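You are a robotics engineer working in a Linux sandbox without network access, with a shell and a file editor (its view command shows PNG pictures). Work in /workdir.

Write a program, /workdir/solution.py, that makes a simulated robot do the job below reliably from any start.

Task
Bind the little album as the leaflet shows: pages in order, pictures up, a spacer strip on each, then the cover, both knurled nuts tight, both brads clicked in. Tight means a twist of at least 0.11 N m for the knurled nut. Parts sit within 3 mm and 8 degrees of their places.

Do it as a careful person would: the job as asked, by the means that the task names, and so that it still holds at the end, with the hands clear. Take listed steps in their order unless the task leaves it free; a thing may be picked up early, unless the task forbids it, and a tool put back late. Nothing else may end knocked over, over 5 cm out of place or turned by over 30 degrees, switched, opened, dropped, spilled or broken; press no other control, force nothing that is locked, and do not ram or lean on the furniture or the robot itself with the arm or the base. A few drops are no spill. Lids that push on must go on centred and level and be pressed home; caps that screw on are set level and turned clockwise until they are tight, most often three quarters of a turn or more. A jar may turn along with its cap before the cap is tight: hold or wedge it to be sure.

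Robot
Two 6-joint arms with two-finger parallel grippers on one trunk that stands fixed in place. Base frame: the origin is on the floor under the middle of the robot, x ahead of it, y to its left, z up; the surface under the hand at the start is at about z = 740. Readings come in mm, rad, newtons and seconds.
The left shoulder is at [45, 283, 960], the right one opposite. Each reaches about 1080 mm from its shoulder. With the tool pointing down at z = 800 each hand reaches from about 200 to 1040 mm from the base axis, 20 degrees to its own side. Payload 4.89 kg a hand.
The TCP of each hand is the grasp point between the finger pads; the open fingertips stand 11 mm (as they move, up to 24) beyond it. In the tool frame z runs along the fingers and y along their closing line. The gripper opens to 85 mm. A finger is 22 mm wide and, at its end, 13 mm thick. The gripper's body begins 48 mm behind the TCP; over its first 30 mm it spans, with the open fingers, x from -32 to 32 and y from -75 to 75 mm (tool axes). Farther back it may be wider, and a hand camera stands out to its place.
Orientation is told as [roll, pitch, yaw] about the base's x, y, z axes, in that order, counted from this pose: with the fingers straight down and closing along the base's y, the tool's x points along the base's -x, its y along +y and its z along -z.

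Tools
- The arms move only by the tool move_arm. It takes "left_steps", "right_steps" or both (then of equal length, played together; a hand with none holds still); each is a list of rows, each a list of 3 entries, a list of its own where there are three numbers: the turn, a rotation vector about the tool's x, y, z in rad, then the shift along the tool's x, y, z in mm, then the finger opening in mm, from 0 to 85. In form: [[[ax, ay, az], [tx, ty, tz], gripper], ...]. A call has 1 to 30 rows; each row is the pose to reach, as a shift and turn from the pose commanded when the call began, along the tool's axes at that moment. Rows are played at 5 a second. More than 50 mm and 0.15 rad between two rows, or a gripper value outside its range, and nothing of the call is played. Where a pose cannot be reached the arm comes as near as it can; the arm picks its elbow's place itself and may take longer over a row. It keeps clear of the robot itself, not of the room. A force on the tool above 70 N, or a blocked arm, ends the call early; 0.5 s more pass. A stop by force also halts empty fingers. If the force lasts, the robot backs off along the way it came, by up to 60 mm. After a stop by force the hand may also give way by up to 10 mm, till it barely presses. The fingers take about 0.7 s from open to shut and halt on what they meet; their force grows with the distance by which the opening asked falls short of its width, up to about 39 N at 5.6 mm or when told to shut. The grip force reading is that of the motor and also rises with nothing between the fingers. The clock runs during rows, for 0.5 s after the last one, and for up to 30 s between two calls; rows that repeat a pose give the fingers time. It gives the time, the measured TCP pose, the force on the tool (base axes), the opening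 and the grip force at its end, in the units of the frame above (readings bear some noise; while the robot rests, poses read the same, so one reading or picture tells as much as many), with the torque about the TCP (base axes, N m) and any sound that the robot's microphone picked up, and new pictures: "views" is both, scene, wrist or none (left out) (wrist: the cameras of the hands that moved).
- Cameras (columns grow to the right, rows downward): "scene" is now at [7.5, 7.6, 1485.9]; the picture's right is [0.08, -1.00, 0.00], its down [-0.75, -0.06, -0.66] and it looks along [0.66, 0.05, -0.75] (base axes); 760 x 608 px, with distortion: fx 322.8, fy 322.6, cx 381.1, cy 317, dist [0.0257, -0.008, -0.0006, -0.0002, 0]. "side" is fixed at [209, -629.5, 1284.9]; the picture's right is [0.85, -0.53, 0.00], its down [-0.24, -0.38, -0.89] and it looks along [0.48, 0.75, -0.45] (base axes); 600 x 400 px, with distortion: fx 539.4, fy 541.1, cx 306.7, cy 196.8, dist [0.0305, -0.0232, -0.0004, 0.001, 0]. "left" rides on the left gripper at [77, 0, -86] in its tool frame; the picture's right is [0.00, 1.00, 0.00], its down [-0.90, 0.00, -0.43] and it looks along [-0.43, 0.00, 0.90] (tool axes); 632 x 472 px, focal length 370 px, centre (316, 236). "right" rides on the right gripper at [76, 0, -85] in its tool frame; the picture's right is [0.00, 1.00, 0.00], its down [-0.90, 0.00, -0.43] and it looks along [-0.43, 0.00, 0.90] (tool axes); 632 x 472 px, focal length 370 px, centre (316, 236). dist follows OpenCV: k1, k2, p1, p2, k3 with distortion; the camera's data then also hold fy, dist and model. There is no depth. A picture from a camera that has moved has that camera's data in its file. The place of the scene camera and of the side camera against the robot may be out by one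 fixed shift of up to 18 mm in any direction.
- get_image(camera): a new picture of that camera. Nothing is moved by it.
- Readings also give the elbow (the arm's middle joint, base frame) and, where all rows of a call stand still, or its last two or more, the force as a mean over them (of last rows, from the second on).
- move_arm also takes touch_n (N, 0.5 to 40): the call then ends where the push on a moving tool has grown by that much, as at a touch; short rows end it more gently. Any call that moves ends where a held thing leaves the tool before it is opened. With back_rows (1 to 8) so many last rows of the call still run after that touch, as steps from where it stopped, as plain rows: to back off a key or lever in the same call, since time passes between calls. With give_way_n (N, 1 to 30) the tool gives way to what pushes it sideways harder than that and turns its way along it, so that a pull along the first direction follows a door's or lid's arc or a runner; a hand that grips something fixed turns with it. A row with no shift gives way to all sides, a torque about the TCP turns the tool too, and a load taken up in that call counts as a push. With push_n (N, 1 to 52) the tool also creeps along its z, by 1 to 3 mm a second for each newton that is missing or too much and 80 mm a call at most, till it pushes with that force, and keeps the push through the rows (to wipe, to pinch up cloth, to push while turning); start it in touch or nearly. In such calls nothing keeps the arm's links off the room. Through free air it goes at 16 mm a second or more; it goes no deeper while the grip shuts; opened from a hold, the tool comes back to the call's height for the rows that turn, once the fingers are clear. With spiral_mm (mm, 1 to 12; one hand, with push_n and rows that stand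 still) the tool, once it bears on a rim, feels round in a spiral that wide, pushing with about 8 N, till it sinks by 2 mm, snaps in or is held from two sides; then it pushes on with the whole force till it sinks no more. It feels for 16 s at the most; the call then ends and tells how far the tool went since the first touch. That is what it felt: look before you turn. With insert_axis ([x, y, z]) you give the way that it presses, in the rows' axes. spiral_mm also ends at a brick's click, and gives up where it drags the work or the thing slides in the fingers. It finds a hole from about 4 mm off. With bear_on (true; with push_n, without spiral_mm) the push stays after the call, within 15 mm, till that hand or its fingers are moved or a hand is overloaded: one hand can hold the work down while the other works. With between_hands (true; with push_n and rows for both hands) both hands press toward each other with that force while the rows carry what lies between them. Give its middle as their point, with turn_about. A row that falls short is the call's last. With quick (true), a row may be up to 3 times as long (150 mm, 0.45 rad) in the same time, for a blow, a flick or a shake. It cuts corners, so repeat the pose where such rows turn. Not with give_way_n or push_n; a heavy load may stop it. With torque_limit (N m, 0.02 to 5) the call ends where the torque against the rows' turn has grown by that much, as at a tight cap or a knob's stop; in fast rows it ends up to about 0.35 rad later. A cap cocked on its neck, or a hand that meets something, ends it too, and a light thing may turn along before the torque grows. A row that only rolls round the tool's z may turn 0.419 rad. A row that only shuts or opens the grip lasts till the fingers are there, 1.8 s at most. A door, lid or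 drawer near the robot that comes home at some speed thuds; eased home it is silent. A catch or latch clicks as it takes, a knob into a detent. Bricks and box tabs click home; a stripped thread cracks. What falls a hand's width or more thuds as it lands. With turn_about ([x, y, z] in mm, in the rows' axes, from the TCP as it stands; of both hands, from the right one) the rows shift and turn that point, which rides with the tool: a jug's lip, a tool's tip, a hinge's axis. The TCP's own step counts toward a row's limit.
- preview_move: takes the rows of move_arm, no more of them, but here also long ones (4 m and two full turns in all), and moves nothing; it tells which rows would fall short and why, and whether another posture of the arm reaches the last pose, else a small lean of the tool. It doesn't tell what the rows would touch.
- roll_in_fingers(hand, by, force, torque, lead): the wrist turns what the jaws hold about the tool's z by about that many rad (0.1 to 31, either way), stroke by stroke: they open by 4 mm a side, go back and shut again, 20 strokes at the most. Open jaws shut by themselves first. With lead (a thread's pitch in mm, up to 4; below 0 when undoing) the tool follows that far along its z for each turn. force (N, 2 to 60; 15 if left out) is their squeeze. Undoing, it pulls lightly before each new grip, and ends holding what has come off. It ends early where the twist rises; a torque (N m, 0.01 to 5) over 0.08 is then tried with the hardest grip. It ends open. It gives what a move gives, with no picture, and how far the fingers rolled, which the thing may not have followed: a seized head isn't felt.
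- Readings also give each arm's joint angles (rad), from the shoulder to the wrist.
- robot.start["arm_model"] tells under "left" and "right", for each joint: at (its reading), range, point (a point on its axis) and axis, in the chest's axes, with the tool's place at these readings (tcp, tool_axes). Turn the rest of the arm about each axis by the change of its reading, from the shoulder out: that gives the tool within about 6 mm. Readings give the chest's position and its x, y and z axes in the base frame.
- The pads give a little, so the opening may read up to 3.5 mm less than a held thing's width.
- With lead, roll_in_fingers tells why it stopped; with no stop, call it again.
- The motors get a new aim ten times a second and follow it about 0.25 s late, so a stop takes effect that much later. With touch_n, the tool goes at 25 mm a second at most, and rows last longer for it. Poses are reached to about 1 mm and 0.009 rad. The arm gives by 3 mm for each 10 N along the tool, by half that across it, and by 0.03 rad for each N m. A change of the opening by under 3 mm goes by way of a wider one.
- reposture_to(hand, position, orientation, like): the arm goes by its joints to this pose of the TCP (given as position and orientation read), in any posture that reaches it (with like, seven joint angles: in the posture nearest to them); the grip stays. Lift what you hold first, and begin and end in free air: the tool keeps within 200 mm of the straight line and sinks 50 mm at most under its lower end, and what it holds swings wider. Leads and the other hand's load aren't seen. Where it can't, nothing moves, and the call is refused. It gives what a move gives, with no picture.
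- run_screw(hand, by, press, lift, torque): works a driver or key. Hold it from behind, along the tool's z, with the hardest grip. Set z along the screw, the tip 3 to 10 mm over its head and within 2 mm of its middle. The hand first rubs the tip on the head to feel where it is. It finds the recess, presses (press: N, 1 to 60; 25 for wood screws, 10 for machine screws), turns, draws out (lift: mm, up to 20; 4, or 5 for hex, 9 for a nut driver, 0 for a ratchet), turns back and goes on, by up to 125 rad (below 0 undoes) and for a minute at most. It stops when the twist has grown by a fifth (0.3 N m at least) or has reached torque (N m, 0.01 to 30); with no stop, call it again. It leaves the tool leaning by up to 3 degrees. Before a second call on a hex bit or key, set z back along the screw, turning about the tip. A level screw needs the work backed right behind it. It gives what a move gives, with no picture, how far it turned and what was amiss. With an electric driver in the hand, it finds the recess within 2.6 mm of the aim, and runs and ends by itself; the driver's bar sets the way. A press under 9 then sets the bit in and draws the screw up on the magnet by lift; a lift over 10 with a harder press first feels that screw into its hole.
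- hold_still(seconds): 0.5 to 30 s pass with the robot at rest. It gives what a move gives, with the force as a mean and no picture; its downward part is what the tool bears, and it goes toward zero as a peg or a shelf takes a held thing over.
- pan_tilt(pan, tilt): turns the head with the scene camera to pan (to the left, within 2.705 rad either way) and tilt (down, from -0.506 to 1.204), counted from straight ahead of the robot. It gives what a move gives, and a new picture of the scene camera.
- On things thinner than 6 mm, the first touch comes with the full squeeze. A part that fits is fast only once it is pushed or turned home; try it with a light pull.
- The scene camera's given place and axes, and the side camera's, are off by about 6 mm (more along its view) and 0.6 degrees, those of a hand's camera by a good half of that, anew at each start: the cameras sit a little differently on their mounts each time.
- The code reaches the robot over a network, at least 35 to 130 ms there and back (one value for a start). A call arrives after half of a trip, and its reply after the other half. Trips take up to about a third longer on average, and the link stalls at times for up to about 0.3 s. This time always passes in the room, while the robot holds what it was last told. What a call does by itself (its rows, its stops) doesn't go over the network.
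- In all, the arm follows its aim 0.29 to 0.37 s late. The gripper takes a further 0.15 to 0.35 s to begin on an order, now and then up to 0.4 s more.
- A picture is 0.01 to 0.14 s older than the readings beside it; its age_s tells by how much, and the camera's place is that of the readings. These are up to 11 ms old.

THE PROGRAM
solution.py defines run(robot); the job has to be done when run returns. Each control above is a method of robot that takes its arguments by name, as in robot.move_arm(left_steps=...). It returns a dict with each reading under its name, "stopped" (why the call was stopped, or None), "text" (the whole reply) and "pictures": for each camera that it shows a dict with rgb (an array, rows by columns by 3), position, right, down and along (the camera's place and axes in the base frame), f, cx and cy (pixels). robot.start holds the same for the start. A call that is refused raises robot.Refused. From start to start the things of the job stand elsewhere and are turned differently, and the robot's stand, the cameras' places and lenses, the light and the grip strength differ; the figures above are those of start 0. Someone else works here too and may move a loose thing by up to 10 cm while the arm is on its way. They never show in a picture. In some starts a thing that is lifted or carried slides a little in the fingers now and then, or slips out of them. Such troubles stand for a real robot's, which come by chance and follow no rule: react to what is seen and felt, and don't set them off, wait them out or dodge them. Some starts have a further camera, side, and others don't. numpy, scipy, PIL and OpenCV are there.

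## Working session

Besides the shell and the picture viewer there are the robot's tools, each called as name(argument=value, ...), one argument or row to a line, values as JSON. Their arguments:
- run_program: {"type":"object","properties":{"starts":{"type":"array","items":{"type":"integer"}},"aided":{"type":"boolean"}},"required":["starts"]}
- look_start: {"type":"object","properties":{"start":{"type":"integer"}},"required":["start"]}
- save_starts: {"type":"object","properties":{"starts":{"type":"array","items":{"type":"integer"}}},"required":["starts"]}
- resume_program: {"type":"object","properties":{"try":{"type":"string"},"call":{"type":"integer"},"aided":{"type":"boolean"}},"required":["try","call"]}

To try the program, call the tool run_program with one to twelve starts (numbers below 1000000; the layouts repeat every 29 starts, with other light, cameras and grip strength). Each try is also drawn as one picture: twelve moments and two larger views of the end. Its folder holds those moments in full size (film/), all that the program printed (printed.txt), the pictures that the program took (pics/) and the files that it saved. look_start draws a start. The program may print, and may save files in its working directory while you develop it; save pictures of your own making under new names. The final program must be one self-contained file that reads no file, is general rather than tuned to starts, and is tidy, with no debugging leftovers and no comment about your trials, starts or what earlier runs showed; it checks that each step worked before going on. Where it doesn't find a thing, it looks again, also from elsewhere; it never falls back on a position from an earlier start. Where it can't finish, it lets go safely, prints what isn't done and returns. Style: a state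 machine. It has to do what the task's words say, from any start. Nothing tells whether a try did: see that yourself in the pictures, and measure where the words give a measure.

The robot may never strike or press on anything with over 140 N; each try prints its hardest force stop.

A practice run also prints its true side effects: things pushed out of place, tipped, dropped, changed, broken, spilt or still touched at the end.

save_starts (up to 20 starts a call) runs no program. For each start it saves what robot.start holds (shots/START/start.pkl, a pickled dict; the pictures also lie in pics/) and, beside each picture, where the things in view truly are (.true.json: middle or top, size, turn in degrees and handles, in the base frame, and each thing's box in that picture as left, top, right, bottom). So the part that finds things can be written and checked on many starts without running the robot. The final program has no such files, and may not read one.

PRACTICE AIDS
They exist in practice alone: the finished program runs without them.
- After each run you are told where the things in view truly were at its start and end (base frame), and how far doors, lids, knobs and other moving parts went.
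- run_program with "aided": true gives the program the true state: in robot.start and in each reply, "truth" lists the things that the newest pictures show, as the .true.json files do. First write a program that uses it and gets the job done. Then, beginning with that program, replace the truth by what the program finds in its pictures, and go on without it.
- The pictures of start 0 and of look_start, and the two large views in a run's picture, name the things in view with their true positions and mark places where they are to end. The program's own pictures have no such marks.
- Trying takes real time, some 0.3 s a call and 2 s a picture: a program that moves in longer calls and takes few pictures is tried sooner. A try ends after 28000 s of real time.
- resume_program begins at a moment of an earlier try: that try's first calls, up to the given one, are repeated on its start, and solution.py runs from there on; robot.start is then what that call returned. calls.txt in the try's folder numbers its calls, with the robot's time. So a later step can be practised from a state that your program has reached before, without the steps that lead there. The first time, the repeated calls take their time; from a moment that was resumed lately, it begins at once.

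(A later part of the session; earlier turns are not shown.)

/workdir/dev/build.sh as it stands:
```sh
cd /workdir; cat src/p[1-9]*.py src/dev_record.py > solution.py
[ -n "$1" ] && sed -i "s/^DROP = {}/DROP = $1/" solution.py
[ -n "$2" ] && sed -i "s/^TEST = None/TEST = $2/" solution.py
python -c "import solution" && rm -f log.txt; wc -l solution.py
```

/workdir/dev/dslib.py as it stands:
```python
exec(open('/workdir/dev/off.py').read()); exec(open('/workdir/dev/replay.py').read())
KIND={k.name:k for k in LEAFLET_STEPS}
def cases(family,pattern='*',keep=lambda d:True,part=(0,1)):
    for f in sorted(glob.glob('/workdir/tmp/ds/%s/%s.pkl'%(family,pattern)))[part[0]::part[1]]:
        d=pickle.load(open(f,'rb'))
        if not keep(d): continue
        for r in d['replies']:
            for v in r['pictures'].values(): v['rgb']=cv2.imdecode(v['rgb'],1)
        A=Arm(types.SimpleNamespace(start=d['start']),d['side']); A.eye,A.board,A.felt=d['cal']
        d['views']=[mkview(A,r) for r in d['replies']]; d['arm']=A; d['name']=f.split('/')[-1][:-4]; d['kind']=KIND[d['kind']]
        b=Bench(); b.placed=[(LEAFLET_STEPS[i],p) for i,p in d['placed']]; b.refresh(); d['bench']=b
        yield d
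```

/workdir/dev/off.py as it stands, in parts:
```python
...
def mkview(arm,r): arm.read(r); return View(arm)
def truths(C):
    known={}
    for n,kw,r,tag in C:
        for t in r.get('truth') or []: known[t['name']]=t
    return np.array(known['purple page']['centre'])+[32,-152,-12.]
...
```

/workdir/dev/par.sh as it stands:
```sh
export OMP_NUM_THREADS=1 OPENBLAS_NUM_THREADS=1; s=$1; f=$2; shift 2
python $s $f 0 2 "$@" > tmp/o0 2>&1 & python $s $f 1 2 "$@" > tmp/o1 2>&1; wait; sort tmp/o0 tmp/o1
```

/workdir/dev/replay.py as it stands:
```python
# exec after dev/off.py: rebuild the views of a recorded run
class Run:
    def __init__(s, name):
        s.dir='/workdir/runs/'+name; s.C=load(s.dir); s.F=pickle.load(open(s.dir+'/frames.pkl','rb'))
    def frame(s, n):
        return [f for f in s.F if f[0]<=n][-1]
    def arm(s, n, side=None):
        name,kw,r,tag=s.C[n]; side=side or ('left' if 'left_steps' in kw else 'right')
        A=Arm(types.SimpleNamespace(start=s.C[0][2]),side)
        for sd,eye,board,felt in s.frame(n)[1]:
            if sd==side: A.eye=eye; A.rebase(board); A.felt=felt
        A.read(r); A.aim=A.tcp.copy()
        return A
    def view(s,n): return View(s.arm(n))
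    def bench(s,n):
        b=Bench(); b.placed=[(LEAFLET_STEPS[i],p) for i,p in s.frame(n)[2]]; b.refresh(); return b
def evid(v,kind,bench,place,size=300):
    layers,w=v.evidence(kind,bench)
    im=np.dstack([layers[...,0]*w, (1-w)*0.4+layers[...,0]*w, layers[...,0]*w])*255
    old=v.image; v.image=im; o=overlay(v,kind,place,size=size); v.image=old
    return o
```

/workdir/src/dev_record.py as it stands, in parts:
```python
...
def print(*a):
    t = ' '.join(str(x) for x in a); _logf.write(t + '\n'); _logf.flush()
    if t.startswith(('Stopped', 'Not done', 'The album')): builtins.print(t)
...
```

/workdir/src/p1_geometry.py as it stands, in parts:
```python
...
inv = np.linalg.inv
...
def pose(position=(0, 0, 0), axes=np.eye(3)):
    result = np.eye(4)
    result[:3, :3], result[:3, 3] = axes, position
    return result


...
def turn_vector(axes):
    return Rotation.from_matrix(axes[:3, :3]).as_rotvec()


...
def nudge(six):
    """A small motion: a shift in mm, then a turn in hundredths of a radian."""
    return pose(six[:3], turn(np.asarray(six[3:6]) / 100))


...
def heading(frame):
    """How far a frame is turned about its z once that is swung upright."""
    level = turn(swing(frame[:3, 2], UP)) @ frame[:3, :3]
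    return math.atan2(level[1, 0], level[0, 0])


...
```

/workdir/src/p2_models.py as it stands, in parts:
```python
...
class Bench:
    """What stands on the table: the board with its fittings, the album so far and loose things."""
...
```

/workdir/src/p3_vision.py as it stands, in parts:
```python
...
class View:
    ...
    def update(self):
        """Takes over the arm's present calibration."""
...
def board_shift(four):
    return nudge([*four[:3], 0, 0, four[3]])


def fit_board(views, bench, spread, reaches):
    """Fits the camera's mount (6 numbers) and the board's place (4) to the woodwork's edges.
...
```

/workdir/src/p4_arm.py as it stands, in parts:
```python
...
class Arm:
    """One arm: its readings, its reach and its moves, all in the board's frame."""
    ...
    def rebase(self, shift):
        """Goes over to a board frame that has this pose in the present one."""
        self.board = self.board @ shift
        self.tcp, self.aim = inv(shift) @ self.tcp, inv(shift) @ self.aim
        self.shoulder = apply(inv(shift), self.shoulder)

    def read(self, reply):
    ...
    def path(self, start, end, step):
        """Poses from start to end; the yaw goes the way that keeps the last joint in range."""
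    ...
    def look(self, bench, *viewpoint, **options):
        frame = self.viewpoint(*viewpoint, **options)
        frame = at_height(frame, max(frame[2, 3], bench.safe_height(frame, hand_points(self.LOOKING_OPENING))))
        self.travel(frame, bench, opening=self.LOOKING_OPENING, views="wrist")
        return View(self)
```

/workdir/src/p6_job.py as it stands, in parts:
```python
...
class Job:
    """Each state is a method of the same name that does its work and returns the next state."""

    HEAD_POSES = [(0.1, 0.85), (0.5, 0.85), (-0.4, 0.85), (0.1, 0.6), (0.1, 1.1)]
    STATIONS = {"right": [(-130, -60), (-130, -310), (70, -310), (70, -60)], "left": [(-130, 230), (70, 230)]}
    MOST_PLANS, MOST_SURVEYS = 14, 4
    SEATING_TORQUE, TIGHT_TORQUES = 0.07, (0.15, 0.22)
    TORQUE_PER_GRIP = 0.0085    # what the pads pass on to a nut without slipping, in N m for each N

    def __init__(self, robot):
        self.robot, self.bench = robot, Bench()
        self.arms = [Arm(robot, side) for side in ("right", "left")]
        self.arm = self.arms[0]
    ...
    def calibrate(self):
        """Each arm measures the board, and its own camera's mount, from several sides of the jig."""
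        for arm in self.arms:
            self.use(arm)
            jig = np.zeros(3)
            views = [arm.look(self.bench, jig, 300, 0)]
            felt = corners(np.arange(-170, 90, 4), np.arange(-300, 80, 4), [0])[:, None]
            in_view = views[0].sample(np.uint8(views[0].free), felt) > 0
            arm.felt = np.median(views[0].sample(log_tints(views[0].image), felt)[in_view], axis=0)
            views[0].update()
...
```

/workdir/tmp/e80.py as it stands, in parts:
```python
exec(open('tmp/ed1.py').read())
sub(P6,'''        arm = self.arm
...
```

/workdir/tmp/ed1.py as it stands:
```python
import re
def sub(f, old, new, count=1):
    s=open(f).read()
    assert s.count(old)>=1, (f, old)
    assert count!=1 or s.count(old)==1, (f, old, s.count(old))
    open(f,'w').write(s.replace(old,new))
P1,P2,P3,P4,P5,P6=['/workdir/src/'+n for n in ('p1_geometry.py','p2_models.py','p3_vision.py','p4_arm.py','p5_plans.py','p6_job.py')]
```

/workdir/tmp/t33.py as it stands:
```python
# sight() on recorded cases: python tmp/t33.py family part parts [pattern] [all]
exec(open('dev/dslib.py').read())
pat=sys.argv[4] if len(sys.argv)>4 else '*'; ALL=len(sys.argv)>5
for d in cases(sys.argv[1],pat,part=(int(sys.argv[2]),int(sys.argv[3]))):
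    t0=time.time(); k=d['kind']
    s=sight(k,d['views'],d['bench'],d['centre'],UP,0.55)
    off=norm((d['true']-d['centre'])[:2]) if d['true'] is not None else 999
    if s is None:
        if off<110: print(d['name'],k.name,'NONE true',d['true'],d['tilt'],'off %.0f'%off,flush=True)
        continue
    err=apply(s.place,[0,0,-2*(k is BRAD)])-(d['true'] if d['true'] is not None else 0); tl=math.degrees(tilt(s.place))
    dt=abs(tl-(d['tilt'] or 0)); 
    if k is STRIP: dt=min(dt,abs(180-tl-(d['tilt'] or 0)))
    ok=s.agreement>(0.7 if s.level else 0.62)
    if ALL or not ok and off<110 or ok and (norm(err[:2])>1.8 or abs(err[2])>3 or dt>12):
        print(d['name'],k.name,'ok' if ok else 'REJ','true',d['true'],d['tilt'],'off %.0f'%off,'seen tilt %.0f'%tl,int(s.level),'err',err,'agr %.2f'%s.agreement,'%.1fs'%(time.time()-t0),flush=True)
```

```bash
cd /workdir; time sh dev/par.sh tmp/t33.py nut '*' | cut -c1-170 | head -40; sh dev/par.sh tmp/t33.py nut '031_start62*' all | cut -c1-170 | head -30
```

```text
021_start35_0633 knurled nut ok true [ 20.7  -35.41  52.8 ] 180 off 1 seen tilt 167 0 err [-0.32 -0.99 -2.28] agr 0.93 1.4s
021_start35_0724 knurled nut ok true [ 19.7 -35.4  52.8] 180 off 1 seen tilt 166 0 err [ 0.31 -0.78 -1.72] agr 0.93 0.9s
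021_start35_0814 knurled nut ok true [ 19.7 -35.4  52.8] 180 off 0 seen tilt 168 0 err [ 0.39 -0.93 -1.94] agr 0.93 1.1s
021_start35_0903 knurled nut ok true [ 19.7 -36.4  52.8] 180 off 0 seen tilt 149 0 err [ 1.23  0.6  -0.54] agr 0.93 1.0s
021_start35_0906 knurled nut ok true [ 19.7 -36.4  52.8] 180 off 2 seen tilt 168 0 err [-0.03 -0.28 -1.85] agr 0.94 1.1s
021_start35_0996 knurled nut ok true [ 19.7 -36.4  52.8] 180 off 1 seen tilt 165 0 err [ 0.23 -0.08 -1.39] agr 0.93 1.6s
021_start35_1087 knurled nut ok true [ 19.7 -36.4  52.8] 180 off 0 seen tilt 165 0 err [-0.09 -0.1  -1.85] agr 0.94 1.4s
021_start35_1177 knurled nut ok true [ 19.7 -36.4  52.8] 180 off 0 seen tilt 167 0 err [ 0.48 -0.37 -2.41] agr 0.93 1.6s
021_start35_1356 knurled nut ok true [ 19.7 -36.4  52.8] 180 off 0 seen tilt 148 0 err [ 1.31  0.61 -0.59] agr 0.94 1.6s
021_start35_1359 knurled nut ok true [ 19.7 -36.4  52.8] 180 off 1 seen tilt 167 0 err [ 0.28 -0.08 -1.65] agr 0.93 1.4s
026_start71_0406 knurled nut NONE true [  3.97 -91.07   6.  ] 180 off 93
027_start62_0456 knurled nut NONE true [-46.8  -84.62   5.9 ] 180 off 84
027_start62_0537 knurled nut ok true [-37.78 -86.52   5.9 ] 180 off 11 seen tilt 180 1 err [-1.87 -0.41  0.1 ] agr 0.83 1.0s
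027_start63_0401 knurled nut ok true [ 80.93 -38.64   5.7 ] 0 off 61 seen tilt 31 0 err [-0.13  1.28  2.92] agr 0.89 0.8s
027_start68_0302 knurled nut ok true [  8.51 -79.89   5.9 ] 0 off 45 seen tilt 14 0 err [-1.77  1.05  3.69] agr 0.95 1.3s
027_start68_0379 knurled nut NONE true [-73.48  20.31   5.9 ] 180 off 94
027_start76_0329 knurled nut REJ true [  32.09 -125.69    6.  ] 0 off 54 seen tilt 56 0 err [40.   47.22 38.27] agr 0.00 1.0s
028_start63_0403 knurled nut ok true [122.62 -19.25   5.7 ] 0 off 5 seen tilt 19 0 err [-0.2   0.84  0.5 ] agr 0.95 1.3s
028_start73_0402 knurled nut ok true [  59.83 -114.78    5.8 ] 0 off 88 seen tilt 0 1 err [ 10.43 162.68   0.2 ] agr 0.91 0.9s
031_start62_0493 knurled nut ok true [-54.07 -77.4    5.9 ] 0 off 4 seen tilt 26 0 err [ 0.3   1.31 -0.35] agr 0.93 1.2s
031_start62_0317 knurled nut ok true [-152.21  -29.68    5.9 ] 0 off 2 seen tilt 0 1 err [-0.16  0.35  0.1 ] agr 0.93 1.2s
031_start62_0329 knurled nut ok true [-147.21  -29.56    5.9 ] 0 off 2 seen tilt 0 1 err [-0.17  0.16  0.1 ] agr 0.91 1.0s
031_start62_0340 knurled nut ok true [-137.23  -28.33    5.9 ] 0 off 3 seen tilt 0 1 err [0.57 0.27 0.1 ] agr 0.91 1.1s
031_start62_0353 knurled nut ok true [-131.24  -28.19    5.9 ] 0 off 2 seen tilt 0 1 err [-0.28  0.58  0.1 ] agr 0.92 1.2s
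031_start62_0366 knurled nut ok true [-127.21  -29.09    5.9 ] 0 off 3 seen tilt 0 1 err [-0.43 -0.27  0.1 ] agr 0.91 1.3s
031_start62_0379 knurled nut ok true [-117.22  -28.86    5.9 ] 0 off 3 seen tilt 0 1 err [0.25 0.8  0.1 ] agr 0.91 1.3s
031_start62_0392 knurled nut ok true [-111.22  -28.72    5.9 ] 0 off 2 seen tilt 0 1 err [-0.1   0.65  0.1 ] agr 0.92 1.1s
031_start62_0404 knurled nut ok true [-105.17  -30.58    5.9 ] 0 off 4 seen tilt 0 1 err [-0.18  0.64  0.1 ] agr 0.90 0.8s
031_start62_0416 knurled nut ok true [-97.25 -27.4    5.9 ] 0 off 3 seen tilt 0 1 err [0.33 0.65 0.1 ] agr 0.92 0.7s
031_start62_0428 knurled nut ok true [-91.48 -17.26   5.9 ] 0 off 5 seen tilt 0 1 err [-0.15  0.74  0.1 ] agr 0.94 0.7s
031_start62_0493 knurled nut ok true [-54.07 -77.4    5.9 ] 0 off 4 seen tilt 26 0 err [ 0.3   1.31 -0.35] agr 0.93 0.9s
031_start62_0507 knurled nut ok true [-94.71 -50.34   5.9 ] 0 off 5 seen tilt 0 1 err [-0.54  0.48  0.1 ] agr 0.90 0.7s
031_start62_0523 knurled nut ok true [-87.76 -48.18   5.9 ] 0 off 4 seen tilt 0 1 err [0.43 0.71 0.1 ] agr 0.90 1.1s
031_start62_0536 knurled nut ok true [-88.9 -42.2   5.9] 0 off 2 seen tilt 0 1 err [0.25 0.51 0.1 ] agr 0.92 0.7s
031_start62_0547 knurled nut ok true [-86.92 -41.16   5.9 ] 0 off 3 seen tilt 0 1 err [0.01 0.55 0.1 ] agr 0.91 1.0s
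031_start62_0559 knurled nut ok true [-89.01 -37.21   5.9 ] 0 off 6 seen tilt 0 1 err [ 0.79 -0.01  0.1 ] agr 0.89 0.7s
031_start62_0571 knurled nut ok true [-92.29 -25.28   5.9 ] 0 off 4 seen tilt 0 1 err [-0.64  0.26  0.1 ] agr 0.93 0.8s
031_start62_0584 knurled nut ok true [-87.41 -20.16   5.9 ] 0 off 4 seen tilt 0 1 err [-0.61 -0.06  0.1 ] agr 0.90 0.8s
031_start62_0595 knurled nut ok true [-88.46 -18.19   5.9 ] 0 off 4 seen tilt 0 1 err [0.26 0.63 0.1 ] agr 0.90 0.8s
031_start62_0608 knurled nut ok true [-91.46 -18.26   5.9 ] 0 off 3 seen tilt 0 1 err [-0.42  0.63  0.1 ] agr 0.93 1.0s
031_start62_0620 knurled nut ok true [-87.41 -20.16   5.9 ] 0 off 2 seen tilt 0 1 err [-0.94  0.72  0.1 ] agr 0.90 0.7s
031_start62_0632 knurled nut ok true [-87.48 -17.16   5.9 ] 0 off 4 seen tilt 0 1 err [0.12 1.24 0.1 ] agr 0.90 1.2s
031_start62_0635 knurled nut ok true [-87.48 -17.16   5.9 ] 0 off 3 seen tilt 0 1 err [-0.19  0.94  0.1 ] agr 0.93 0.9s
real	3m18.101s
user	6m13.820s
sys	0m1.943s
```

```bash
cd /workdir; cat dev/rec.py | head -30; grep -h "\* cal" runs/03[01]*/log.txt | head -30; cat > tmp/t80.py <<'EOF'
exec(open('/workdir/dev/off.py').read()); exec(open('/workdir/dev/replay.py').read())
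import os
names=sorted(os.path.basename(d) for d in glob.glob('runs/025*')+glob.glob('runs/030*')+glob.glob('runs/031*'))
part=int(sys.argv[1])
for name in names[part::2]:
    R=Run(name); out=[]
    B=truths(R.C[:40]) if True else None
    for side in ('right','left'):
        ns=[n for n,(nm,kw,r,tag) in enumerate(R.C[:30]) if tag=='calibrate' and side+'_steps' in kw and 'views' in kw]
        if len(ns)!=5: continue
        for rot in (0.6,0.25,0.1):
            A=Arm(types.SimpleNamespace(start=R.C[0][2]),side)
            fr=[f for f in R.F if f[0]>ns[-1]][0]
            for sd,eye,board,felt in fr[1]:
                if sd==side: A.rebase(pose(board[:3,3])); A.felt=felt
            views=[mkview(A,R.C[n][2]) for n in ns]; bench=Bench()
            for reaches in ((14, 10, 6, 3), (6, 3, 2), (3, 2)):
                for v in views: v.update()
                numbers,count,share=fit_board(views,bench,np.array([5,5,5,rot,rot,rot,10,10,1,3]),reaches)
                A.eye=A.eye@nudge(numbers[:6]); A.rebase(board_shift(numbers[6:]))
            d=inv(A.stated_eye)@A.eye
            out.append('%s%.2f h%+.3f r%s e%s n%d'%(side[0],rot,heading(A.board),np.round(turn_vector(d)*1000).astype(int),np.round(A.board[:2,3]-B[:2],1),count))
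    print(name); [print('   ',' | '.join(out[k:k+3])) for k in (0,3)]; sys.stdout.flush()
EOF
export OMP_NUM_THREADS=1 OPENBLAS_NUM_THREADS=1; python tmp/t80.py 0 > tmp/o0 2>&1 & python tmp/t80.py 1 > tmp/o1 2>&1; wait; cat tmp/o0 tmp/o1 | cut -c1-200
```

```text
import pickle,cv2,numpy as np
def load(run):
    import glob
    calls=[c for f in sorted(glob.glob(run+'/calls*.pkl'),key=lambda f:(len(f),f)) for c in pickle.load(open(f,'rb'))]
    for n,kw,r,tag in calls:
        for v in r['pictures'].values(): v['rgb']=cv2.imdecode(v['rgb'],1)
    return calls
def montage(ims,cols,out='tmp/m.png',sc=1.):
    ims=[cv2.resize(i,None,fx=sc,fy=sc,interpolation=cv2.INTER_CUBIC if sc>1 else cv2.INTER_AREA) if sc!=1 else i for i in ims]
    h=max(i.shape[0] for i in ims);w=max(i.shape[1] for i in ims); n=(len(ims)+cols-1)//cols
    M=np.zeros((n*h,cols*w,3),np.uint8)
    for k,i in enumerate(ims): M[k//cols*h:k//cols*h+i.shape[0],k%cols*w:k%cols*w+i.shape[1]]=i
    cv2.imwrite(out,M[:,:,::-1])
def label(im,t):
    im=np.ascontiguousarray(im); cv2.putText(im,t,(3,14),0,0.5,(255,0,0),1); return im
if __name__=='__main__':
    import sys
    # rec.py run cols scale crop|- [call numbers]
    C=load(sys.argv[1]); crop=None if sys.argv[4]=='-' else [int(x) for x in sys.argv[4].split(',')]
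    idx=[]
    for a in sys.argv[5:]:
        idx+=list(range(int(a.split('-')[0]),int(a.split('-')[-1])+1))
    ims=[]; sc=float(sys.argv[3])
    for i in idx or range(1,len(C)):
        if i>=len(C): break
        for k,v in C[i][2]['pictures'].items():
            im=v['rgb']
            if crop: im=im[crop[1]:crop[3],crop[0]:crop[2]]
            im=cv2.resize(im,None,fx=sc,fy=sc,interpolation=cv2.INTER_CUBIC if sc>1 else cv2.INTER_AREA)
            ims.append(label(im,f'{i} {k[0]} {C[i][3][:40]}'))
 * cal right [632.91 -94.85 749.03] -0.007 1255 0.987 0.066
 * cal left [632.98 -94.85 747.73] -0.000 1304 0.991 1.271
 * cal right [733.01   5.49 748.15] 0.013 1274 0.990 1.146
 * cal left [733.04   5.49 748.71] 0.000 1319 0.991 0.488
 * cal right [683.13  55.07 748.36] -0.000 1278 0.988 0.745
 * cal left [683.26  54.89 748.78] 0.001 1331 0.994 0.622
 * cal right [733.15   5.05 748.39] -0.009 1277 0.976 0.614
 * cal left [733.02   5.12 748.92] -0.007 1355 0.996 0.277
 * cal right [683.13 -45.04 748.75] 0.007 1150 0.986 0.546
 * cal left [683.02 -44.94 749.09] 0.011 1211 0.987 -0.092
 * cal right [782.78 -95.   749.12] 0.006 1222 0.986 -0.123
 * cal left [782.71 -95.   748.46] -0.002 1326 0.990 0.743
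 * cal right [782.89 -45.15 748.6 ] 0.004 1257 0.990 0.497
 * cal left [782.91 -45.02 748.55] -0.004 1325 0.982 0.547
 * cal right [733.12 104.71 749.81] -0.008 1290 0.993 -0.514
 * cal left [733.06 104.96 748.72] 0.008 1302 0.983 0.483
 * cal right [632.99 -94.79 749.21] 0.003 1229 0.994 -0.106
 * cal left [633.04 -94.78 748.73] -0.002 1316 0.996 0.374
 * cal right [732.66   4.83 748.53] 0.011 1264 0.994 0.568
 * cal left [732.78   4.78 748.41] -0.002 1347 0.997 0.790
 * cal right [782.68 -94.71 748.31] -0.007 1220 0.989 0.987
 * cal left [782.74 -94.59 748.73] -0.005 1318 0.989 0.367
 * cal right [832.95 -94.85 748.4 ] 0.002 1270 0.989 0.801
 * cal left [832.93 -94.75 748.34] -0.004 1311 0.981 0.859
 * cal right [632.88 -94.79 749.55] -0.023 1251 0.982 -0.447
 * cal left [632.95 -94.67 748.16] -0.010 1302 0.986 0.944
 * cal right [733.19   4.99 748.71] -0.013 1291 0.986 0.591
 * cal left [733.16   4.93 748.55] 0.001 1353 0.997 0.650
025_start34
    r0.60 h-0.002 r[-1 -8  2] e[ 0.  -0.1] n1261 | r0.25 h-0.002 r[-1 -8  1] e[ 0.  -0.1] n1260 | r0.10 h-0.001 r[-1 -7  1] e[ 0.  -0.1] n1259
    l0.60 h+0.004 r[-1  1  0] e[-0.  -0.1] n1312 | l0.25 h+0.004 r[-1  1  0] e[-0.  -0.1] n1313 | l0.10 h+0.004 r[-1  1  0] e[-0.  -0.1] n1312
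025_start49
    r0.60 h+0.007 r[ 3  4 -5] e[-0.1  0.3] n1219 | r0.25 h+0.007 r[ 3  4 -5] e[-0.1  0.3] n1219 | r0.10 h+0.005 r[ 2  3 -3] e[-0.1  0.3] n1218
    l0.60 h+0.012 r[-7 -3 -6] e[-0.1  0.3] n1137 | l0.25 h+0.012 r[-7 -3 -6] e[-0.1  0.3] n1139 | l0.10 h+0.012 r[-7 -3 -6] e[-0.1  0.3] n1139
025_start57
    r0.60 h-0.001 r[ 2 -7 -1] e[-0.2 -0. ] n1257 | r0.25 h-0.001 r[ 2 -7 -1] e[-0.2 -0. ] n1257 | r0.10 h-0.001 r[ 2 -7  0] e[-0.2 -0. ] n1257
    l0.60 h+0.003 r[1 0 3] e[-0.2  0. ] n1290 | l0.25 h+0.003 r[1 0 3] e[-0.2  0. ] n1289 | l0.10 h+0.003 r[1 0 3] e[-0.2  0. ] n1288
025_start84
    r0.60 h+0.004 r[ 3  3 -4] e[ 0.  -0.2] n1238 | r0.25 h+0.004 r[ 3  2 -4] e[ 0.  -0.2] n1238 | r0.10 h+0.001 r[ 3  1 -1] e[ 0.  -0.2] n1237
    l0.60 h+0.005 r[ 6  7 -2] e[ 0. -0.] n1349 | l0.25 h+0.005 r[ 6  7 -2] e[ 0. -0.] n1350 | l0.10 h+0.005 r[ 6  7 -1] e[ 0. -0.] n1349
030_start62
    r0.60 h-0.007 r[ 2 -1  3] e[-0.1  0.2] n1256 | r0.25 h-0.006 r[ 2 -1  3] e[-0.1  0.2] n1255 | r0.10 h-0.005 r[2 0 2] e[-0.1  0.1] n1251
    l0.60 h-0.000 r[ 3 -5  4] e[-0.   0.2] n1304 | l0.25 h+0.000 r[ 3 -5  4] e[-0.   0.2] n1304 | l0.10 h+0.000 r[ 3 -5  3] e[-0.   0.2] n1304
030_start64
    r0.60 h-0.001 r[ 3 -1  4] e[0.1 0.1] n1277 | r0.25 h-0.001 r[ 3 -1  4] e[0.1 0.1] n1278 | r0.10 h-0.001 r[ 3 -1  4] e[0.1 0.1] n1277
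    l0.60 h+0.001 r[11  0 -1] e[ 0.3 -0.1] n1330 | l0.25 h+0.001 r[11  0 -1] e[ 0.3 -0.1] n1329 | l0.10 h+0.001 r[11  0 -1] e[ 0.3 -0.1] n1330
030_start70
    r0.60 h+0.007 r[-1  7 -7] e[ 0.1 -0. ] n1150 | r0.25 h+0.007 r[-1  7 -7] e[ 0.1 -0. ] n1150 | r0.10 h+0.006 r[-1  7 -6] e[ 0.1 -0. ] n1150
    l0.60 h+0.011 r[ 1  4 -7] e[0.  0.1] n1210 | l0.25 h+0.011 r[ 1  4 -7] e[0.  0.1] n1209 | l0.10 h+0.010 r[ 2  4 -6] e[0.  0.1] n1213
030_start77
    r0.60 h+0.004 r[-3  3 -4] e[-0.1 -0.1] n1257 | r0.25 h+0.004 r[-3  2 -3] e[-0.1 -0.1] n1258 | r0.10 h+0.001 r[-3  1 -1] e[-0.1 -0.1] n1258
    l0.60 h-0.004 r[ 1  3 -1] e[-0.1 -0. ] n1326 | l0.25 h-0.004 r[ 1  3 -1] e[-0.1 -0. ] n1325 | l0.10 h-0.005 r[1 3 0] e[-0.1 -0. ] n1326
031_start33
    r0.60 h+0.003 r[-5  6 -8] e[-0.   0.2] n1228 | r0.25 h+0.003 r[-5  6 -8] e[-0.   0.2] n1229 | r0.10 h+0.003 r[-5  6 -8] e[-0.   0.2] n1228
    l0.60 h-0.001 r[-1  5  4] e[0.  0.2] n1317 | l0.25 h-0.002 r[-1  5  4] e[0.  0.2] n1317 | l0.10 h-0.001 r[-1  5  4] e[0.  0.2] n1317
031_start47
    r0.60 h-0.007 r[-2 -2  5] e[-0.3  0.3] n1220 | r0.25 h-0.007 r[-2 -2  5] e[-0.3  0.3] n1222 | r0.10 h-0.006 r[-2 -2  4] e[-0.3  0.3] n1221
    l0.60 h-0.005 r[-2 -4  3] e[-0.3  0.4] n1318 | l0.25 h-0.005 r[-2 -4  3] e[-0.3  0.4] n1318 | l0.10 h-0.004 r[-2 -4  3] e[-0.3  0.4] n1318
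031_start62
    r0.60 h-0.023 r[-2 -5 19] e[-0.1  0.2] n1251 | r0.25 h-0.023 r[-2 -5 19] e[-0.1  0.2] n1251 | r0.10 h-0.023 r[-2 -5 19] e[-0.1  0.2] n1251
    l0.60 h-0.010 r[ 4 -9 13] e[-0.   0.3] n1303 | l0.25 h-0.010 r[ 5 -9 13] e[-0.   0.3] n1300 | l0.10 h-0.010 r[ 5 -9 13] e[-0.   0.3] n1300
025_start46
    r0.60 h+0.007 r[ 1 10 -4] e[0. 0.] n1267 | r0.25 h+0.007 r[ 1 10 -4] e[0. 0.] n1267 | r0.10 h+0.006 r[ 1 10 -3] e[0. 0.] n1267
    l0.60 h-0.003 r[-2  3  6] e[-0.1  0. ] n1290 | l0.25 h-0.003 r[-2  3  6] e[-0.1  0. ] n1290 | l0.10 h-0.003 r[-2  3  6] e[-0.1  0. ] n1290
025_start54
    r0.60 h+0.007 r[ 3  1 -6] e[-0.3  0.2] n1242 | r0.25 h+0.007 r[ 3  1 -6] e[-0.3  0.2] n1239 | r0.10 h+0.005 r[ 3  0 -4] e[-0.3  0.2] n1239
    l0.60 h+0.005 r[-1  5  4] e[-0.2  0.2] n1306 | l0.25 h+0.005 r[-1  5  4] e[-0.2  0.2] n1308 | l0.10 h+0.005 r[-1  5  4] e[-0.2  0.2] n1308
025_start82
    r0.60 h+0.006 r[-2  5 -4] e[-0.1  0.2] n1231 | r0.25 h+0.006 r[-2  5 -4] e[-0.1  0.2] n1230 | r0.10 h+0.005 r[-2  4 -3] e[-0.1  0.2] n1231
    l0.60 h-0.015 r[ 6 -8 10] e[-0.2  0.4] n1327 | l0.25 h-0.015 r[ 6 -8 10] e[-0.2  0.4] n1327 | l0.10 h-0.015 r[ 6 -8 10] e[-0.2  0.4] n1327
025_start85
    r0.60 h-0.003 r[ 1 -5  8] e[-0.   0.1] n1191 | r0.25 h-0.003 r[ 1 -5  8] e[-0.   0.1] n1191 | r0.10 h-0.003 r[ 1 -4  7] e[-0.   0.1] n1192
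    l0.60 h+0.007 r[5 5 0] e[-0.3 -0.1] n1281 | l0.25 h+0.006 r[5 5 0] e[-0.3 -0.1] n1281 | l0.10 h+0.006 r[5 5 0] e[-0.3 -0.1] n1283
030_start63
    r0.60 h+0.013 r[  3  -1 -16] e[0.  0.5] n1273 | r0.25 h+0.013 r[  3  -1 -16] e[0.  0.5] n1274 | r0.10 h+0.013 r[  3  -1 -16] e[0.  0.5] n1274
    l0.60 h+0.000 r[ 0 -1  0] e[0.  0.5] n1319 | l0.25 h+0.000 r[ 0 -1  1] e[0.  0.5] n1319 | l0.10 h+0.001 r[ 0 -1  0] e[0.  0.5] n1318
030_start67
    r0.60 h-0.009 r[6 0 6] e[0.1 0.1] n1270 | r0.25 h-0.009 r[6 0 6] e[0.1 0.1] n1271 | r0.10 h-0.009 r[6 0 6] e[0.1 0.1] n1272
    l0.60 h-0.007 r[-1  1  3] e[0.  0.1] n1354 | l0.25 h-0.007 r[-1  1  3] e[0.  0.1] n1355 | l0.10 h-0.006 r[-1  2  2] e[0.  0.1] n1355
030_start76
    r0.60 h+0.005 r[ 1  1 -6] e[-0.2  0. ] n1221 | r0.25 h+0.005 r[ 1  1 -6] e[-0.2 -0. ] n1221 | r0.10 h+0.005 r[ 1  0 -5] e[-0.2 -0. ] n1223
    l0.60 h-0.002 r[-5 -5  9] e[-0.3  0. ] n1326 | l0.25 h-0.002 r[-5 -5  9] e[-0.3  0. ] n1326 | l0.10 h-0.002 r[-5 -5  9] e[-0.3  0. ] n1326
030_start83
    r0.60 h-0.008 r[ 1 -2  9] e[ 0.1 -0.3] n1290 | r0.25 h-0.007 r[ 1 -2  9] e[ 0.1 -0.3] n1290 | r0.10 h-0.006 r[ 2 -2  7] e[ 0.1 -0.3] n1289
    l0.60 h+0.008 r[ 3  2 -2] e[ 0.1 -0. ] n1302 | l0.25 h+0.008 r[ 3  2 -2] e[ 0.1 -0. ] n1301 | l0.10 h+0.006 r[ 3  1 -1] e[ 0.1 -0. ] n1306
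031_start38
    r0.60 h+0.011 r[ 4  6 -4] e[-0.3 -0.2] n1265 | r0.25 h+0.011 r[ 4  6 -4] e[-0.3 -0.2] n1265 | r0.10 h+0.009 r[ 4  6 -3] e[-0.3 -0.2] n1264
    l0.60 h-0.002 r[ 1 -4  7] e[-0.2 -0.2] n1345 | l0.25 h-0.002 r[ 2 -4  7] e[-0.2 -0.2] n1346 | l0.10 h-0.002 r[ 1 -4  7] e[-0.2 -0.2] n1343
031_start59
    r0.60 h+0.002 r[0 4 5] e[-0.   0.2] n1271 | r0.25 h+0.002 r[0 4 5] e[-0.   0.2] n1270 | r0.10 h+0.002 r[0 4 5] e[-0.   0.2] n1270
    l0.60 h-0.004 r[ 6 -8 -2] e[-0.1  0.2] n1311 | l0.25 h-0.004 r[ 7 -8 -2] e[-0.1  0.2] n1314 | l0.10 h-0.005 r[ 7 -8 -2] e[-0.1  0.2] n1312
031_start67
    r0.60 h-0.013 r[ 5 -2 10] e[ 0.2 -0. ] n1293 | r0.25 h-0.013 r[ 5 -2 10] e[ 0.2 -0. ] n1292 | r0.10 h-0.013 r[ 5 -2 10] e[ 0.2 -0. ] n1291
    l0.60 h+0.001 r[-3  5 -4] e[ 0.2 -0.1] n1353 | l0.25 h+0.001 r[-3  5 -4] e[ 0.2 -0.1] n1353 | l0.10 h+0.001 r[-3  4 -4] e[ 0.2 -0.1] n1353
```

```bash
cd /workdir; cat > tmp/t81.py <<'EOF'
exec(open('/workdir/dev/off.py').read()); exec(open('/workdir/dev/replay.py').read())
import os
names=sorted(os.path.basename(d) for d in glob.glob('runs/025*')+glob.glob('runs/030*')+glob.glob('runs/031*'))
part=int(sys.argv[1])
for name in names[part::2]:
    R=Run(name); out=[]
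    B=truths(R.C[:40]) if True else None
    for side in ('right','left'):
        ns=[n for n,(nm,kw,r,tag) in enumerate(R.C[:30]) if tag=='calibrate' and side+'_steps' in kw and 'views' in kw]
        sv=[n for n,(nm,kw,r,tag) in enumerate(R.C[:32]) if tag=='survey' and side+'_steps' in kw and 'views' in kw]
        if len(ns)!=5: continue
        for extra in ([],sv[1:2]if side=='right' else sv[:1],sv):
            A=Arm(types.SimpleNamespace(start=R.C[0][2]),side)
            fr=[f for f in R.F if f[0]>ns[-1]][0]
            for sd,eye,board,felt in fr[1]:
                if sd==side: A.rebase(pose(board[:3,3])); A.felt=felt
            views=[mkview(A,R.C[n][2]) for n in ns+extra]; bench=Bench()
            for reaches in ((14, 10, 6, 3), (6, 3, 2), (3, 2)):
                for v in views: v.update()
                numbers,count,share=fit_board(views,bench,np.array([5,5,5,.6,.6,.6,10,10,1,3]),reaches)
                A.eye=A.eye@nudge(numbers[:6]); A.rebase(board_shift(numbers[6:]))
            d=inv(A.stated_eye)@A.eye
            out.append('%s h%+.3f e%s n%d %.2f'%(side[0],heading(A.board),np.round(A.board[:3,3]-B[:3],1),count,share))
    print(name); [print('   ',' | '.join(out[k:k+3])) for k in (0,3)]; sys.stdout.flush()
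EOF
export OMP_NUM_THREADS=1 OPENBLAS_NUM_THREADS=1; python tmp/t81.py 0 > tmp/o0 2>&1 & python tmp/t81.py 1 > tmp/o1 2>&1; wait; cat tmp/o0 tmp/o1 | grep -v start | sort | cut -c1-200
```

```text
    l h+0.000 e[ 0.   0.5 -0.3] n1319 0.99 | l h+0.001 e[ 0.   0.5 -0.3] n1519 0.99 | l h+0.000 e[ 0.   0.5 -0.3] n1614 0.98
    l h+0.001 e[ 0.2 -0.1 -0.4] n1353 1.00 | l h+0.000 e[ 0.2 -0.1 -0.5] n1565 1.00 | l h+0.000 e[ 0.2 -0.1 -0.5] n1666 1.00
    l h+0.001 e[ 0.3 -0.1 -0.2] n1330 0.99 | l h+0.000 e[ 0.3 -0.1 -0.3] n1524 0.98 | l h+0.000 e[ 0.3 -0.2 -0.3] n1649 0.99
    l h+0.003 e[-0.2  0.  -0.3] n1290 0.97 | l h-0.001 e[-0.2 -0.1 -0.2] n1503 0.97 | l h-0.001 e[-0.2 -0.1 -0.2] n1627 0.97
    l h+0.004 e[-0.  -0.1 -0.7] n1312 0.99 | l h-0.000 e[-0.  -0.1 -0.7] n1528 0.99 | l h-0.000 e[-0.  -0.1 -0.7] n1652 0.99
    l h+0.005 e[ 0.  -0.  -0.2] n1349 1.00 | l h-0.000 e[ 0.  -0.  -0.3] n1563 1.00 | l h-0.000 e[ 0.  -0.  -0.3] n1681 1.00
    l h+0.005 e[-0.2  0.2 -0.8] n1306 0.99 | l h+0.002 e[-0.2  0.2 -0.8] n1521 0.99 | l h+0.002 e[-0.2  0.2 -0.9] n1622 0.99
    l h+0.007 e[-0.3 -0.1 -0.6] n1281 0.98 | l h+0.000 e[-0.3 -0.1 -0.5] n1490 0.98 | l h+0.000 e[-0.3 -0.1 -0.5] n1610 0.98
    l h+0.008 e[ 0.1 -0.  -0.3] n1302 0.98 | l h+0.001 e[ 0.1 -0.1 -0.4] n1524 0.99 | l h+0.001 e[ 0.1 -0.1 -0.4] n1644 0.98
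    l h+0.011 e[0.  0.1 0.1] n1210 0.99 | l h-0.000 e[0.  0.1 0. ] n1407 0.99 | l h-0.000 e[0.  0.1 0. ] n1529 0.99
    l h+0.012 e[-0.1  0.3 -0.4] n1137 0.98 | l h+0.001 e[-0.1  0.3 -0.4] n1338 0.98 | l h+0.001 e[-0.1  0.3 -0.4] n1460 0.98
    l h-0.000 e[-0.   0.2 -1.3] n1304 0.99 | l h+0.001 e[-0.   0.1 -1.2] n1515 0.99 | l h+0.000 e[-0.   0.1 -1.3] n1641 0.99
    l h-0.001 e[ 0.   0.2 -0.3] n1317 1.00 | l h+0.001 e[ 0.   0.2 -0.2] n1521 0.99 | l h+0.001 e[ 0.   0.2 -0.3] n1638 0.99
    l h-0.002 e[-0.2 -0.2 -0.6] n1345 1.00 | l h+0.001 e[-0.2 -0.2 -0.5] n1542 0.99 | l h+0.000 e[-0.2 -0.2 -0.6] n1668 0.99
    l h-0.002 e[-0.3  0.  -0.5] n1326 0.99 | l h+0.000 e[-0.3 -0.  -0.5] n1537 0.99 | l h+0.001 e[-0.3 -0.  -0.5] n1658 0.99
    l h-0.003 e[-0.1  0.  -0.5] n1290 0.99 | l h-0.000 e[-0.2  0.  -0.5] n1483 0.98 | l h-0.000 e[-0.2  0.  -0.5] n1582 0.99
    l h-0.004 e[-0.1  0.2 -0.7] n1311 0.98 | l h+0.001 e[-0.1  0.2 -0.6] n1534 0.99 | l h+0.000 e[-0.1  0.2 -0.6] n1657 0.99
    l h-0.004 e[-0.1 -0.  -0.4] n1326 0.98 | l h-0.000 e[-0.1 -0.  -0.4] n1543 0.98 | l h-0.001 e[-0.1 -0.1 -0.5] n1665 0.98
    l h-0.005 e[-0.3  0.4 -0.3] n1318 0.99 | l h+0.001 e[-0.3  0.4 -0.3] n1522 0.99 | l h-0.000 e[-0.2  0.4 -0.3] n1624 0.99
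    l h-0.007 e[ 0.   0.1 -0.1] n1354 0.99 | l h-0.000 e[0.  0.2 0. ] n1564 0.99 | l h+0.000 e[0.  0.2 0. ] n1681 0.99
    l h-0.010 e[-0.   0.3 -0.8] n1303 0.99 | l h+0.001 e[-0.1  0.3 -0.8] n1489 0.97 | l h-0.001 e[-0.1  0.3 -0.9] n1607 0.97
    l h-0.015 e[-0.2  0.4 -0.6] n1327 0.98 | l h+0.001 e[-0.2  0.3 -0.5] n1489 0.95 | l h+0.000 e[-0.2  0.3 -0.5] n1588 0.94
    r h+0.002 e[-0.   0.2 -0.6] n1271 0.99 | r h-0.000 e[-0.   0.2 -0.6] n1557 0.99 | r h-0.000 e[-0.   0.2 -0.6] n2243 0.99
    r h+0.003 e[-0.   0.2  0.2] n1228 0.99 | r h+0.000 e[-0.   0.2  0.2] n1500 1.00 | r h+0.000 e[-0.   0.2  0.1] n2129 0.99
    r h+0.004 e[ 0.  -0.2 -0.6] n1238 0.99 | r h-0.000 e[ 0.  -0.2 -0.5] n1521 0.99 | r h-0.000 e[ 0.  -0.2 -0.4] n2206 0.99
    r h+0.004 e[-0.1 -0.1 -0.4] n1257 0.99 | r h-0.000 e[-0.1 -0.2 -0.4] n1528 0.99 | r h-0.000 e[-0.1 -0.2 -0.3] n2170 0.99
    r h+0.005 e[-0.2  0.   0.1] n1221 0.99 | r h+0.000 e[-0.2 -0.   0.1] n1499 0.99 | r h+0.000 e[-0.2 -0.   0.1] n2141 0.99
    r h+0.006 e[-0.1  0.2  0.2] n1231 0.99 | r h-0.000 e[-0.1  0.1  0.2] n1506 0.99 | r h+0.000 e[-0.1  0.2  0.2] n2129 0.99
    r h+0.007 e[ 0.   0.  -0.1] n1267 0.99 | r h+0.001 e[ 0.   0.  -0.1] n1550 0.99 | r h+0.001 e[ 0.   0.1 -0.1] n2222 0.99
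    r h+0.007 e[ 0.1 -0.  -0.2] n1150 0.99 | r h-0.000 e[ 0.1 -0.1 -0.2] n1412 0.98 | r h-0.000 e[ 0.1 -0.1 -0.2] n2064 0.98
    r h+0.007 e[-0.1  0.3 -0.3] n1219 0.99 | r h-0.000 e[-0.1  0.3 -0.3] n1492 0.99 | r h+0.000 e[-0.1  0.3 -0.2] n2156 0.99
    r h+0.007 e[-0.3  0.2 -0.1] n1242 1.00 | r h-0.000 e[-0.3  0.1 -0.2] n1505 0.99 | r h+0.000 e[-0.3  0.2 -0.2] n2199 0.99
    r h+0.011 e[-0.3 -0.2 -0.5] n1265 1.00 | r h-0.000 e[-0.3 -0.2 -0.4] n1547 0.99 | r h-0.000 e[-0.3 -0.2 -0.4] n2268 1.00
    r h+0.013 e[ 0.   0.5 -0.8] n1273 0.99 | r h+0.000 e[-0.   0.5 -0.8] n1540 0.99 | r h+0.000 e[-0.   0.5 -0.8] n2241 0.99
    r h-0.001 e[ 0.1  0.1 -0.6] n1277 0.99 | r h+0.000 e[ 0.1  0.1 -0.6] n1554 0.99 | r h+0.000 e[ 0.1  0.1 -0.6] n2255 0.99
    r h-0.001 e[-0.2 -0.  -0.6] n1257 0.99 | r h+0.000 e[-0.2 -0.  -0.6] n1534 0.99 | r h+0.000 e[-0.2 -0.  -0.6] n2240 0.99
    r h-0.002 e[ 0.  -0.1 -0.2] n1261 0.99 | r h+0.001 e[ 0.  -0.1 -0.2] n1525 0.99 | r h+0.001 e[ 0.  -0.1 -0.1] n2150 0.98
    r h-0.003 e[-0.   0.1 -0.8] n1191 0.99 | r h-0.001 e[-0.   0.1 -0.7] n1455 0.99 | r h-0.001 e[-0.   0.1 -0.6] n2109 0.98
    r h-0.007 e[-0.1  0.2  0. ] n1256 0.99 | r h-0.001 e[-0.1  0.1  0.1] n1530 0.99 | r h-0.001 e[-0.1  0.2  0.1] n2203 0.99
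    r h-0.007 e[-0.3  0.3 -0.7] n1220 0.99 | r h-0.001 e[-0.3  0.3 -0.7] n1494 0.99 | r h-0.001 e[-0.3  0.3 -0.7] n2153 0.99
    r h-0.008 e[ 0.1 -0.3  0.8] n1290 0.99 | r h-0.000 e[ 0.1 -0.3  0.8] n1566 0.99 | r h+0.000 e[ 0.1 -0.3  0.7] n2232 0.99
    r h-0.009 e[ 0.1  0.1 -0.6] n1270 0.97 | r h+0.000 e[ 0.1  0.  -0.6] n1538 0.97 | r h+0.000 e[ 0.1  0.1 -0.7] n2236 0.98
    r h-0.013 e[ 0.2 -0.  -0.3] n1293 0.99 | r h+0.000 e[ 0.1  0.  -0.4] n1550 0.98 | r h-0.000 e[ 0.1 -0.  -0.3] n2250 0.99
    r h-0.023 e[-0.1  0.2  0.5] n1251 0.98 | r h-0.000 e[-0.2  0.2  0.7] n1444 0.94 | r h-0.000 e[-0.1  0.2  0.5] n2092 0.95
```

```bash
cd /workdir; cat > tmp/e81.py <<'EOF'
exec(open('tmp/ed1.py').read())
sub(P6,'"right": [(-130, -60), (-130, -310), (70, -310), (70, -60)]','"right": [(-130, -310), (70, -310), (70, -60), (-130, -60)]')
sub(P6,'''            for reaches in ((14, 10, 6, 3), (6, 3, 2), (3, 2)):
''','''            views.append(arm.look(self.bench, np.r_[self.STATIONS[arm.side][0], 0], 330, 0))
            for reaches in ((14, 10, 6, 3), (6, 3, 2), (3, 2)):
''')
sub(P6,"from several sides of the jig.","from several sides of the jig and from afar.")
EOF
python tmp/e81.py; sh dev/build.sh
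sed -e 's/for extra in (\[\],sv\[1:2\]if side==.right. else sv\[:1\],sv):/for h0,extra in [(h,sv[1:2]if side=="right" else sv[:1]) for h in (-0.03,0.02,0.04)]:/' -e 's/A.rebase(pose(board\[:3,3\]))/A.rebase(pose(board[:3,3]+[2,-2,0],spin(h0)))/' -e 's/names\[part::2\]/names[part::4]/' tmp/t81.py > tmp/t82.py
export OMP_NUM_THREADS=1 OPENBLAS_NUM_THREADS=1; python tmp/t82.py 0 > tmp/o0 2>&1 & python tmp/t82.py 1 > tmp/o1 2>&1; wait; cat tmp/o0 tmp/o1 | grep -v start | sed 's/e\[[^]]*\]//g' | sort | cut -c1-200
```

```text
1921 solution.py
    l h+0.000  n1537 0.99 | l h+0.000  n1537 0.99 | l h+0.000  n1537 0.99
    l h+0.000  n1566 1.00 | l h+0.000  n1565 1.00 | l h+0.000  n1565 1.00
    l h+0.001  n1488 0.95 | l h+0.001  n1488 0.95 | l h+0.001  n1487 0.95
    l h+0.001  n1489 0.97 | l h+0.001  n1488 0.97 | l h+0.001  n1488 0.97
    l h+0.001  n1515 0.99 | l h+0.001  n1514 0.99 | l h+0.001  n1514 0.99
    l h+0.001  n1520 0.99 | l h+0.001  n1518 0.98 | l h+0.001  n1519 0.99
    l h+0.001  n1521 0.99 | l h+0.001  n1520 0.99 | l h+0.001  n1520 0.99
    l h+0.001  n1542 0.99 | l h+0.001  n1542 0.99 | l h+0.001  n1542 0.99
    l h-0.000  n1408 0.99 | l h-0.000  n1407 0.99 | l h-0.000  n1406 0.99
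    l h-0.000  n1483 0.98 | l h-0.000  n1483 0.98 | l h-0.000  n1483 0.98
    l h-0.000  n1528 0.99 | l h-0.000  n1528 0.99 | l h-0.000  n1528 0.99
    l h-0.001  n1501 0.97 | l h-0.001  n1503 0.97 | l h-0.001  n1502 0.97
    r h+0.000  n1499 0.99 | r h+0.000  n1500 0.99 | r h+0.000  n1499 0.99
    r h+0.000  n1500 1.00 | r h+0.000  n1500 1.00 | r h+0.000  n1500 0.99
    r h+0.000  n1534 0.99 | r h+0.000  n1534 0.99 | r h+0.000  n1533 0.99
    r h+0.000  n1541 0.99 | r h+0.000  n1538 0.98 | r h+0.000  n1540 0.98
    r h+0.000  n1547 0.98 | r h+0.000  n1551 0.98 | r h+0.000  n1552 0.98
    r h+0.001  n1524 0.99 | r h+0.001  n1526 0.99 | r h+0.001  n1526 0.99
    r h+0.001  n1550 0.99 | r h+0.001  n1550 0.99 | r h+0.001  n1550 0.99
    r h-0.000  n1411 0.98 | r h-0.000  n1411 0.98 | r h-0.000  n1411 0.98
    r h-0.000  n1444 0.94 | r h-0.000  n1444 0.94 | r h-0.000  n1444 0.94
    r h-0.000  n1506 0.99 | r h-0.000  n1505 0.99 | r h-0.000  n1506 0.99
    r h-0.000  n1547 0.99 | r h-0.000  n1547 0.99 | r h-0.000  n1548 0.99
    r h-0.001  n1529 0.99 | r h-0.001  n1530 0.99 | r h-0.001  n1530 0.99
```

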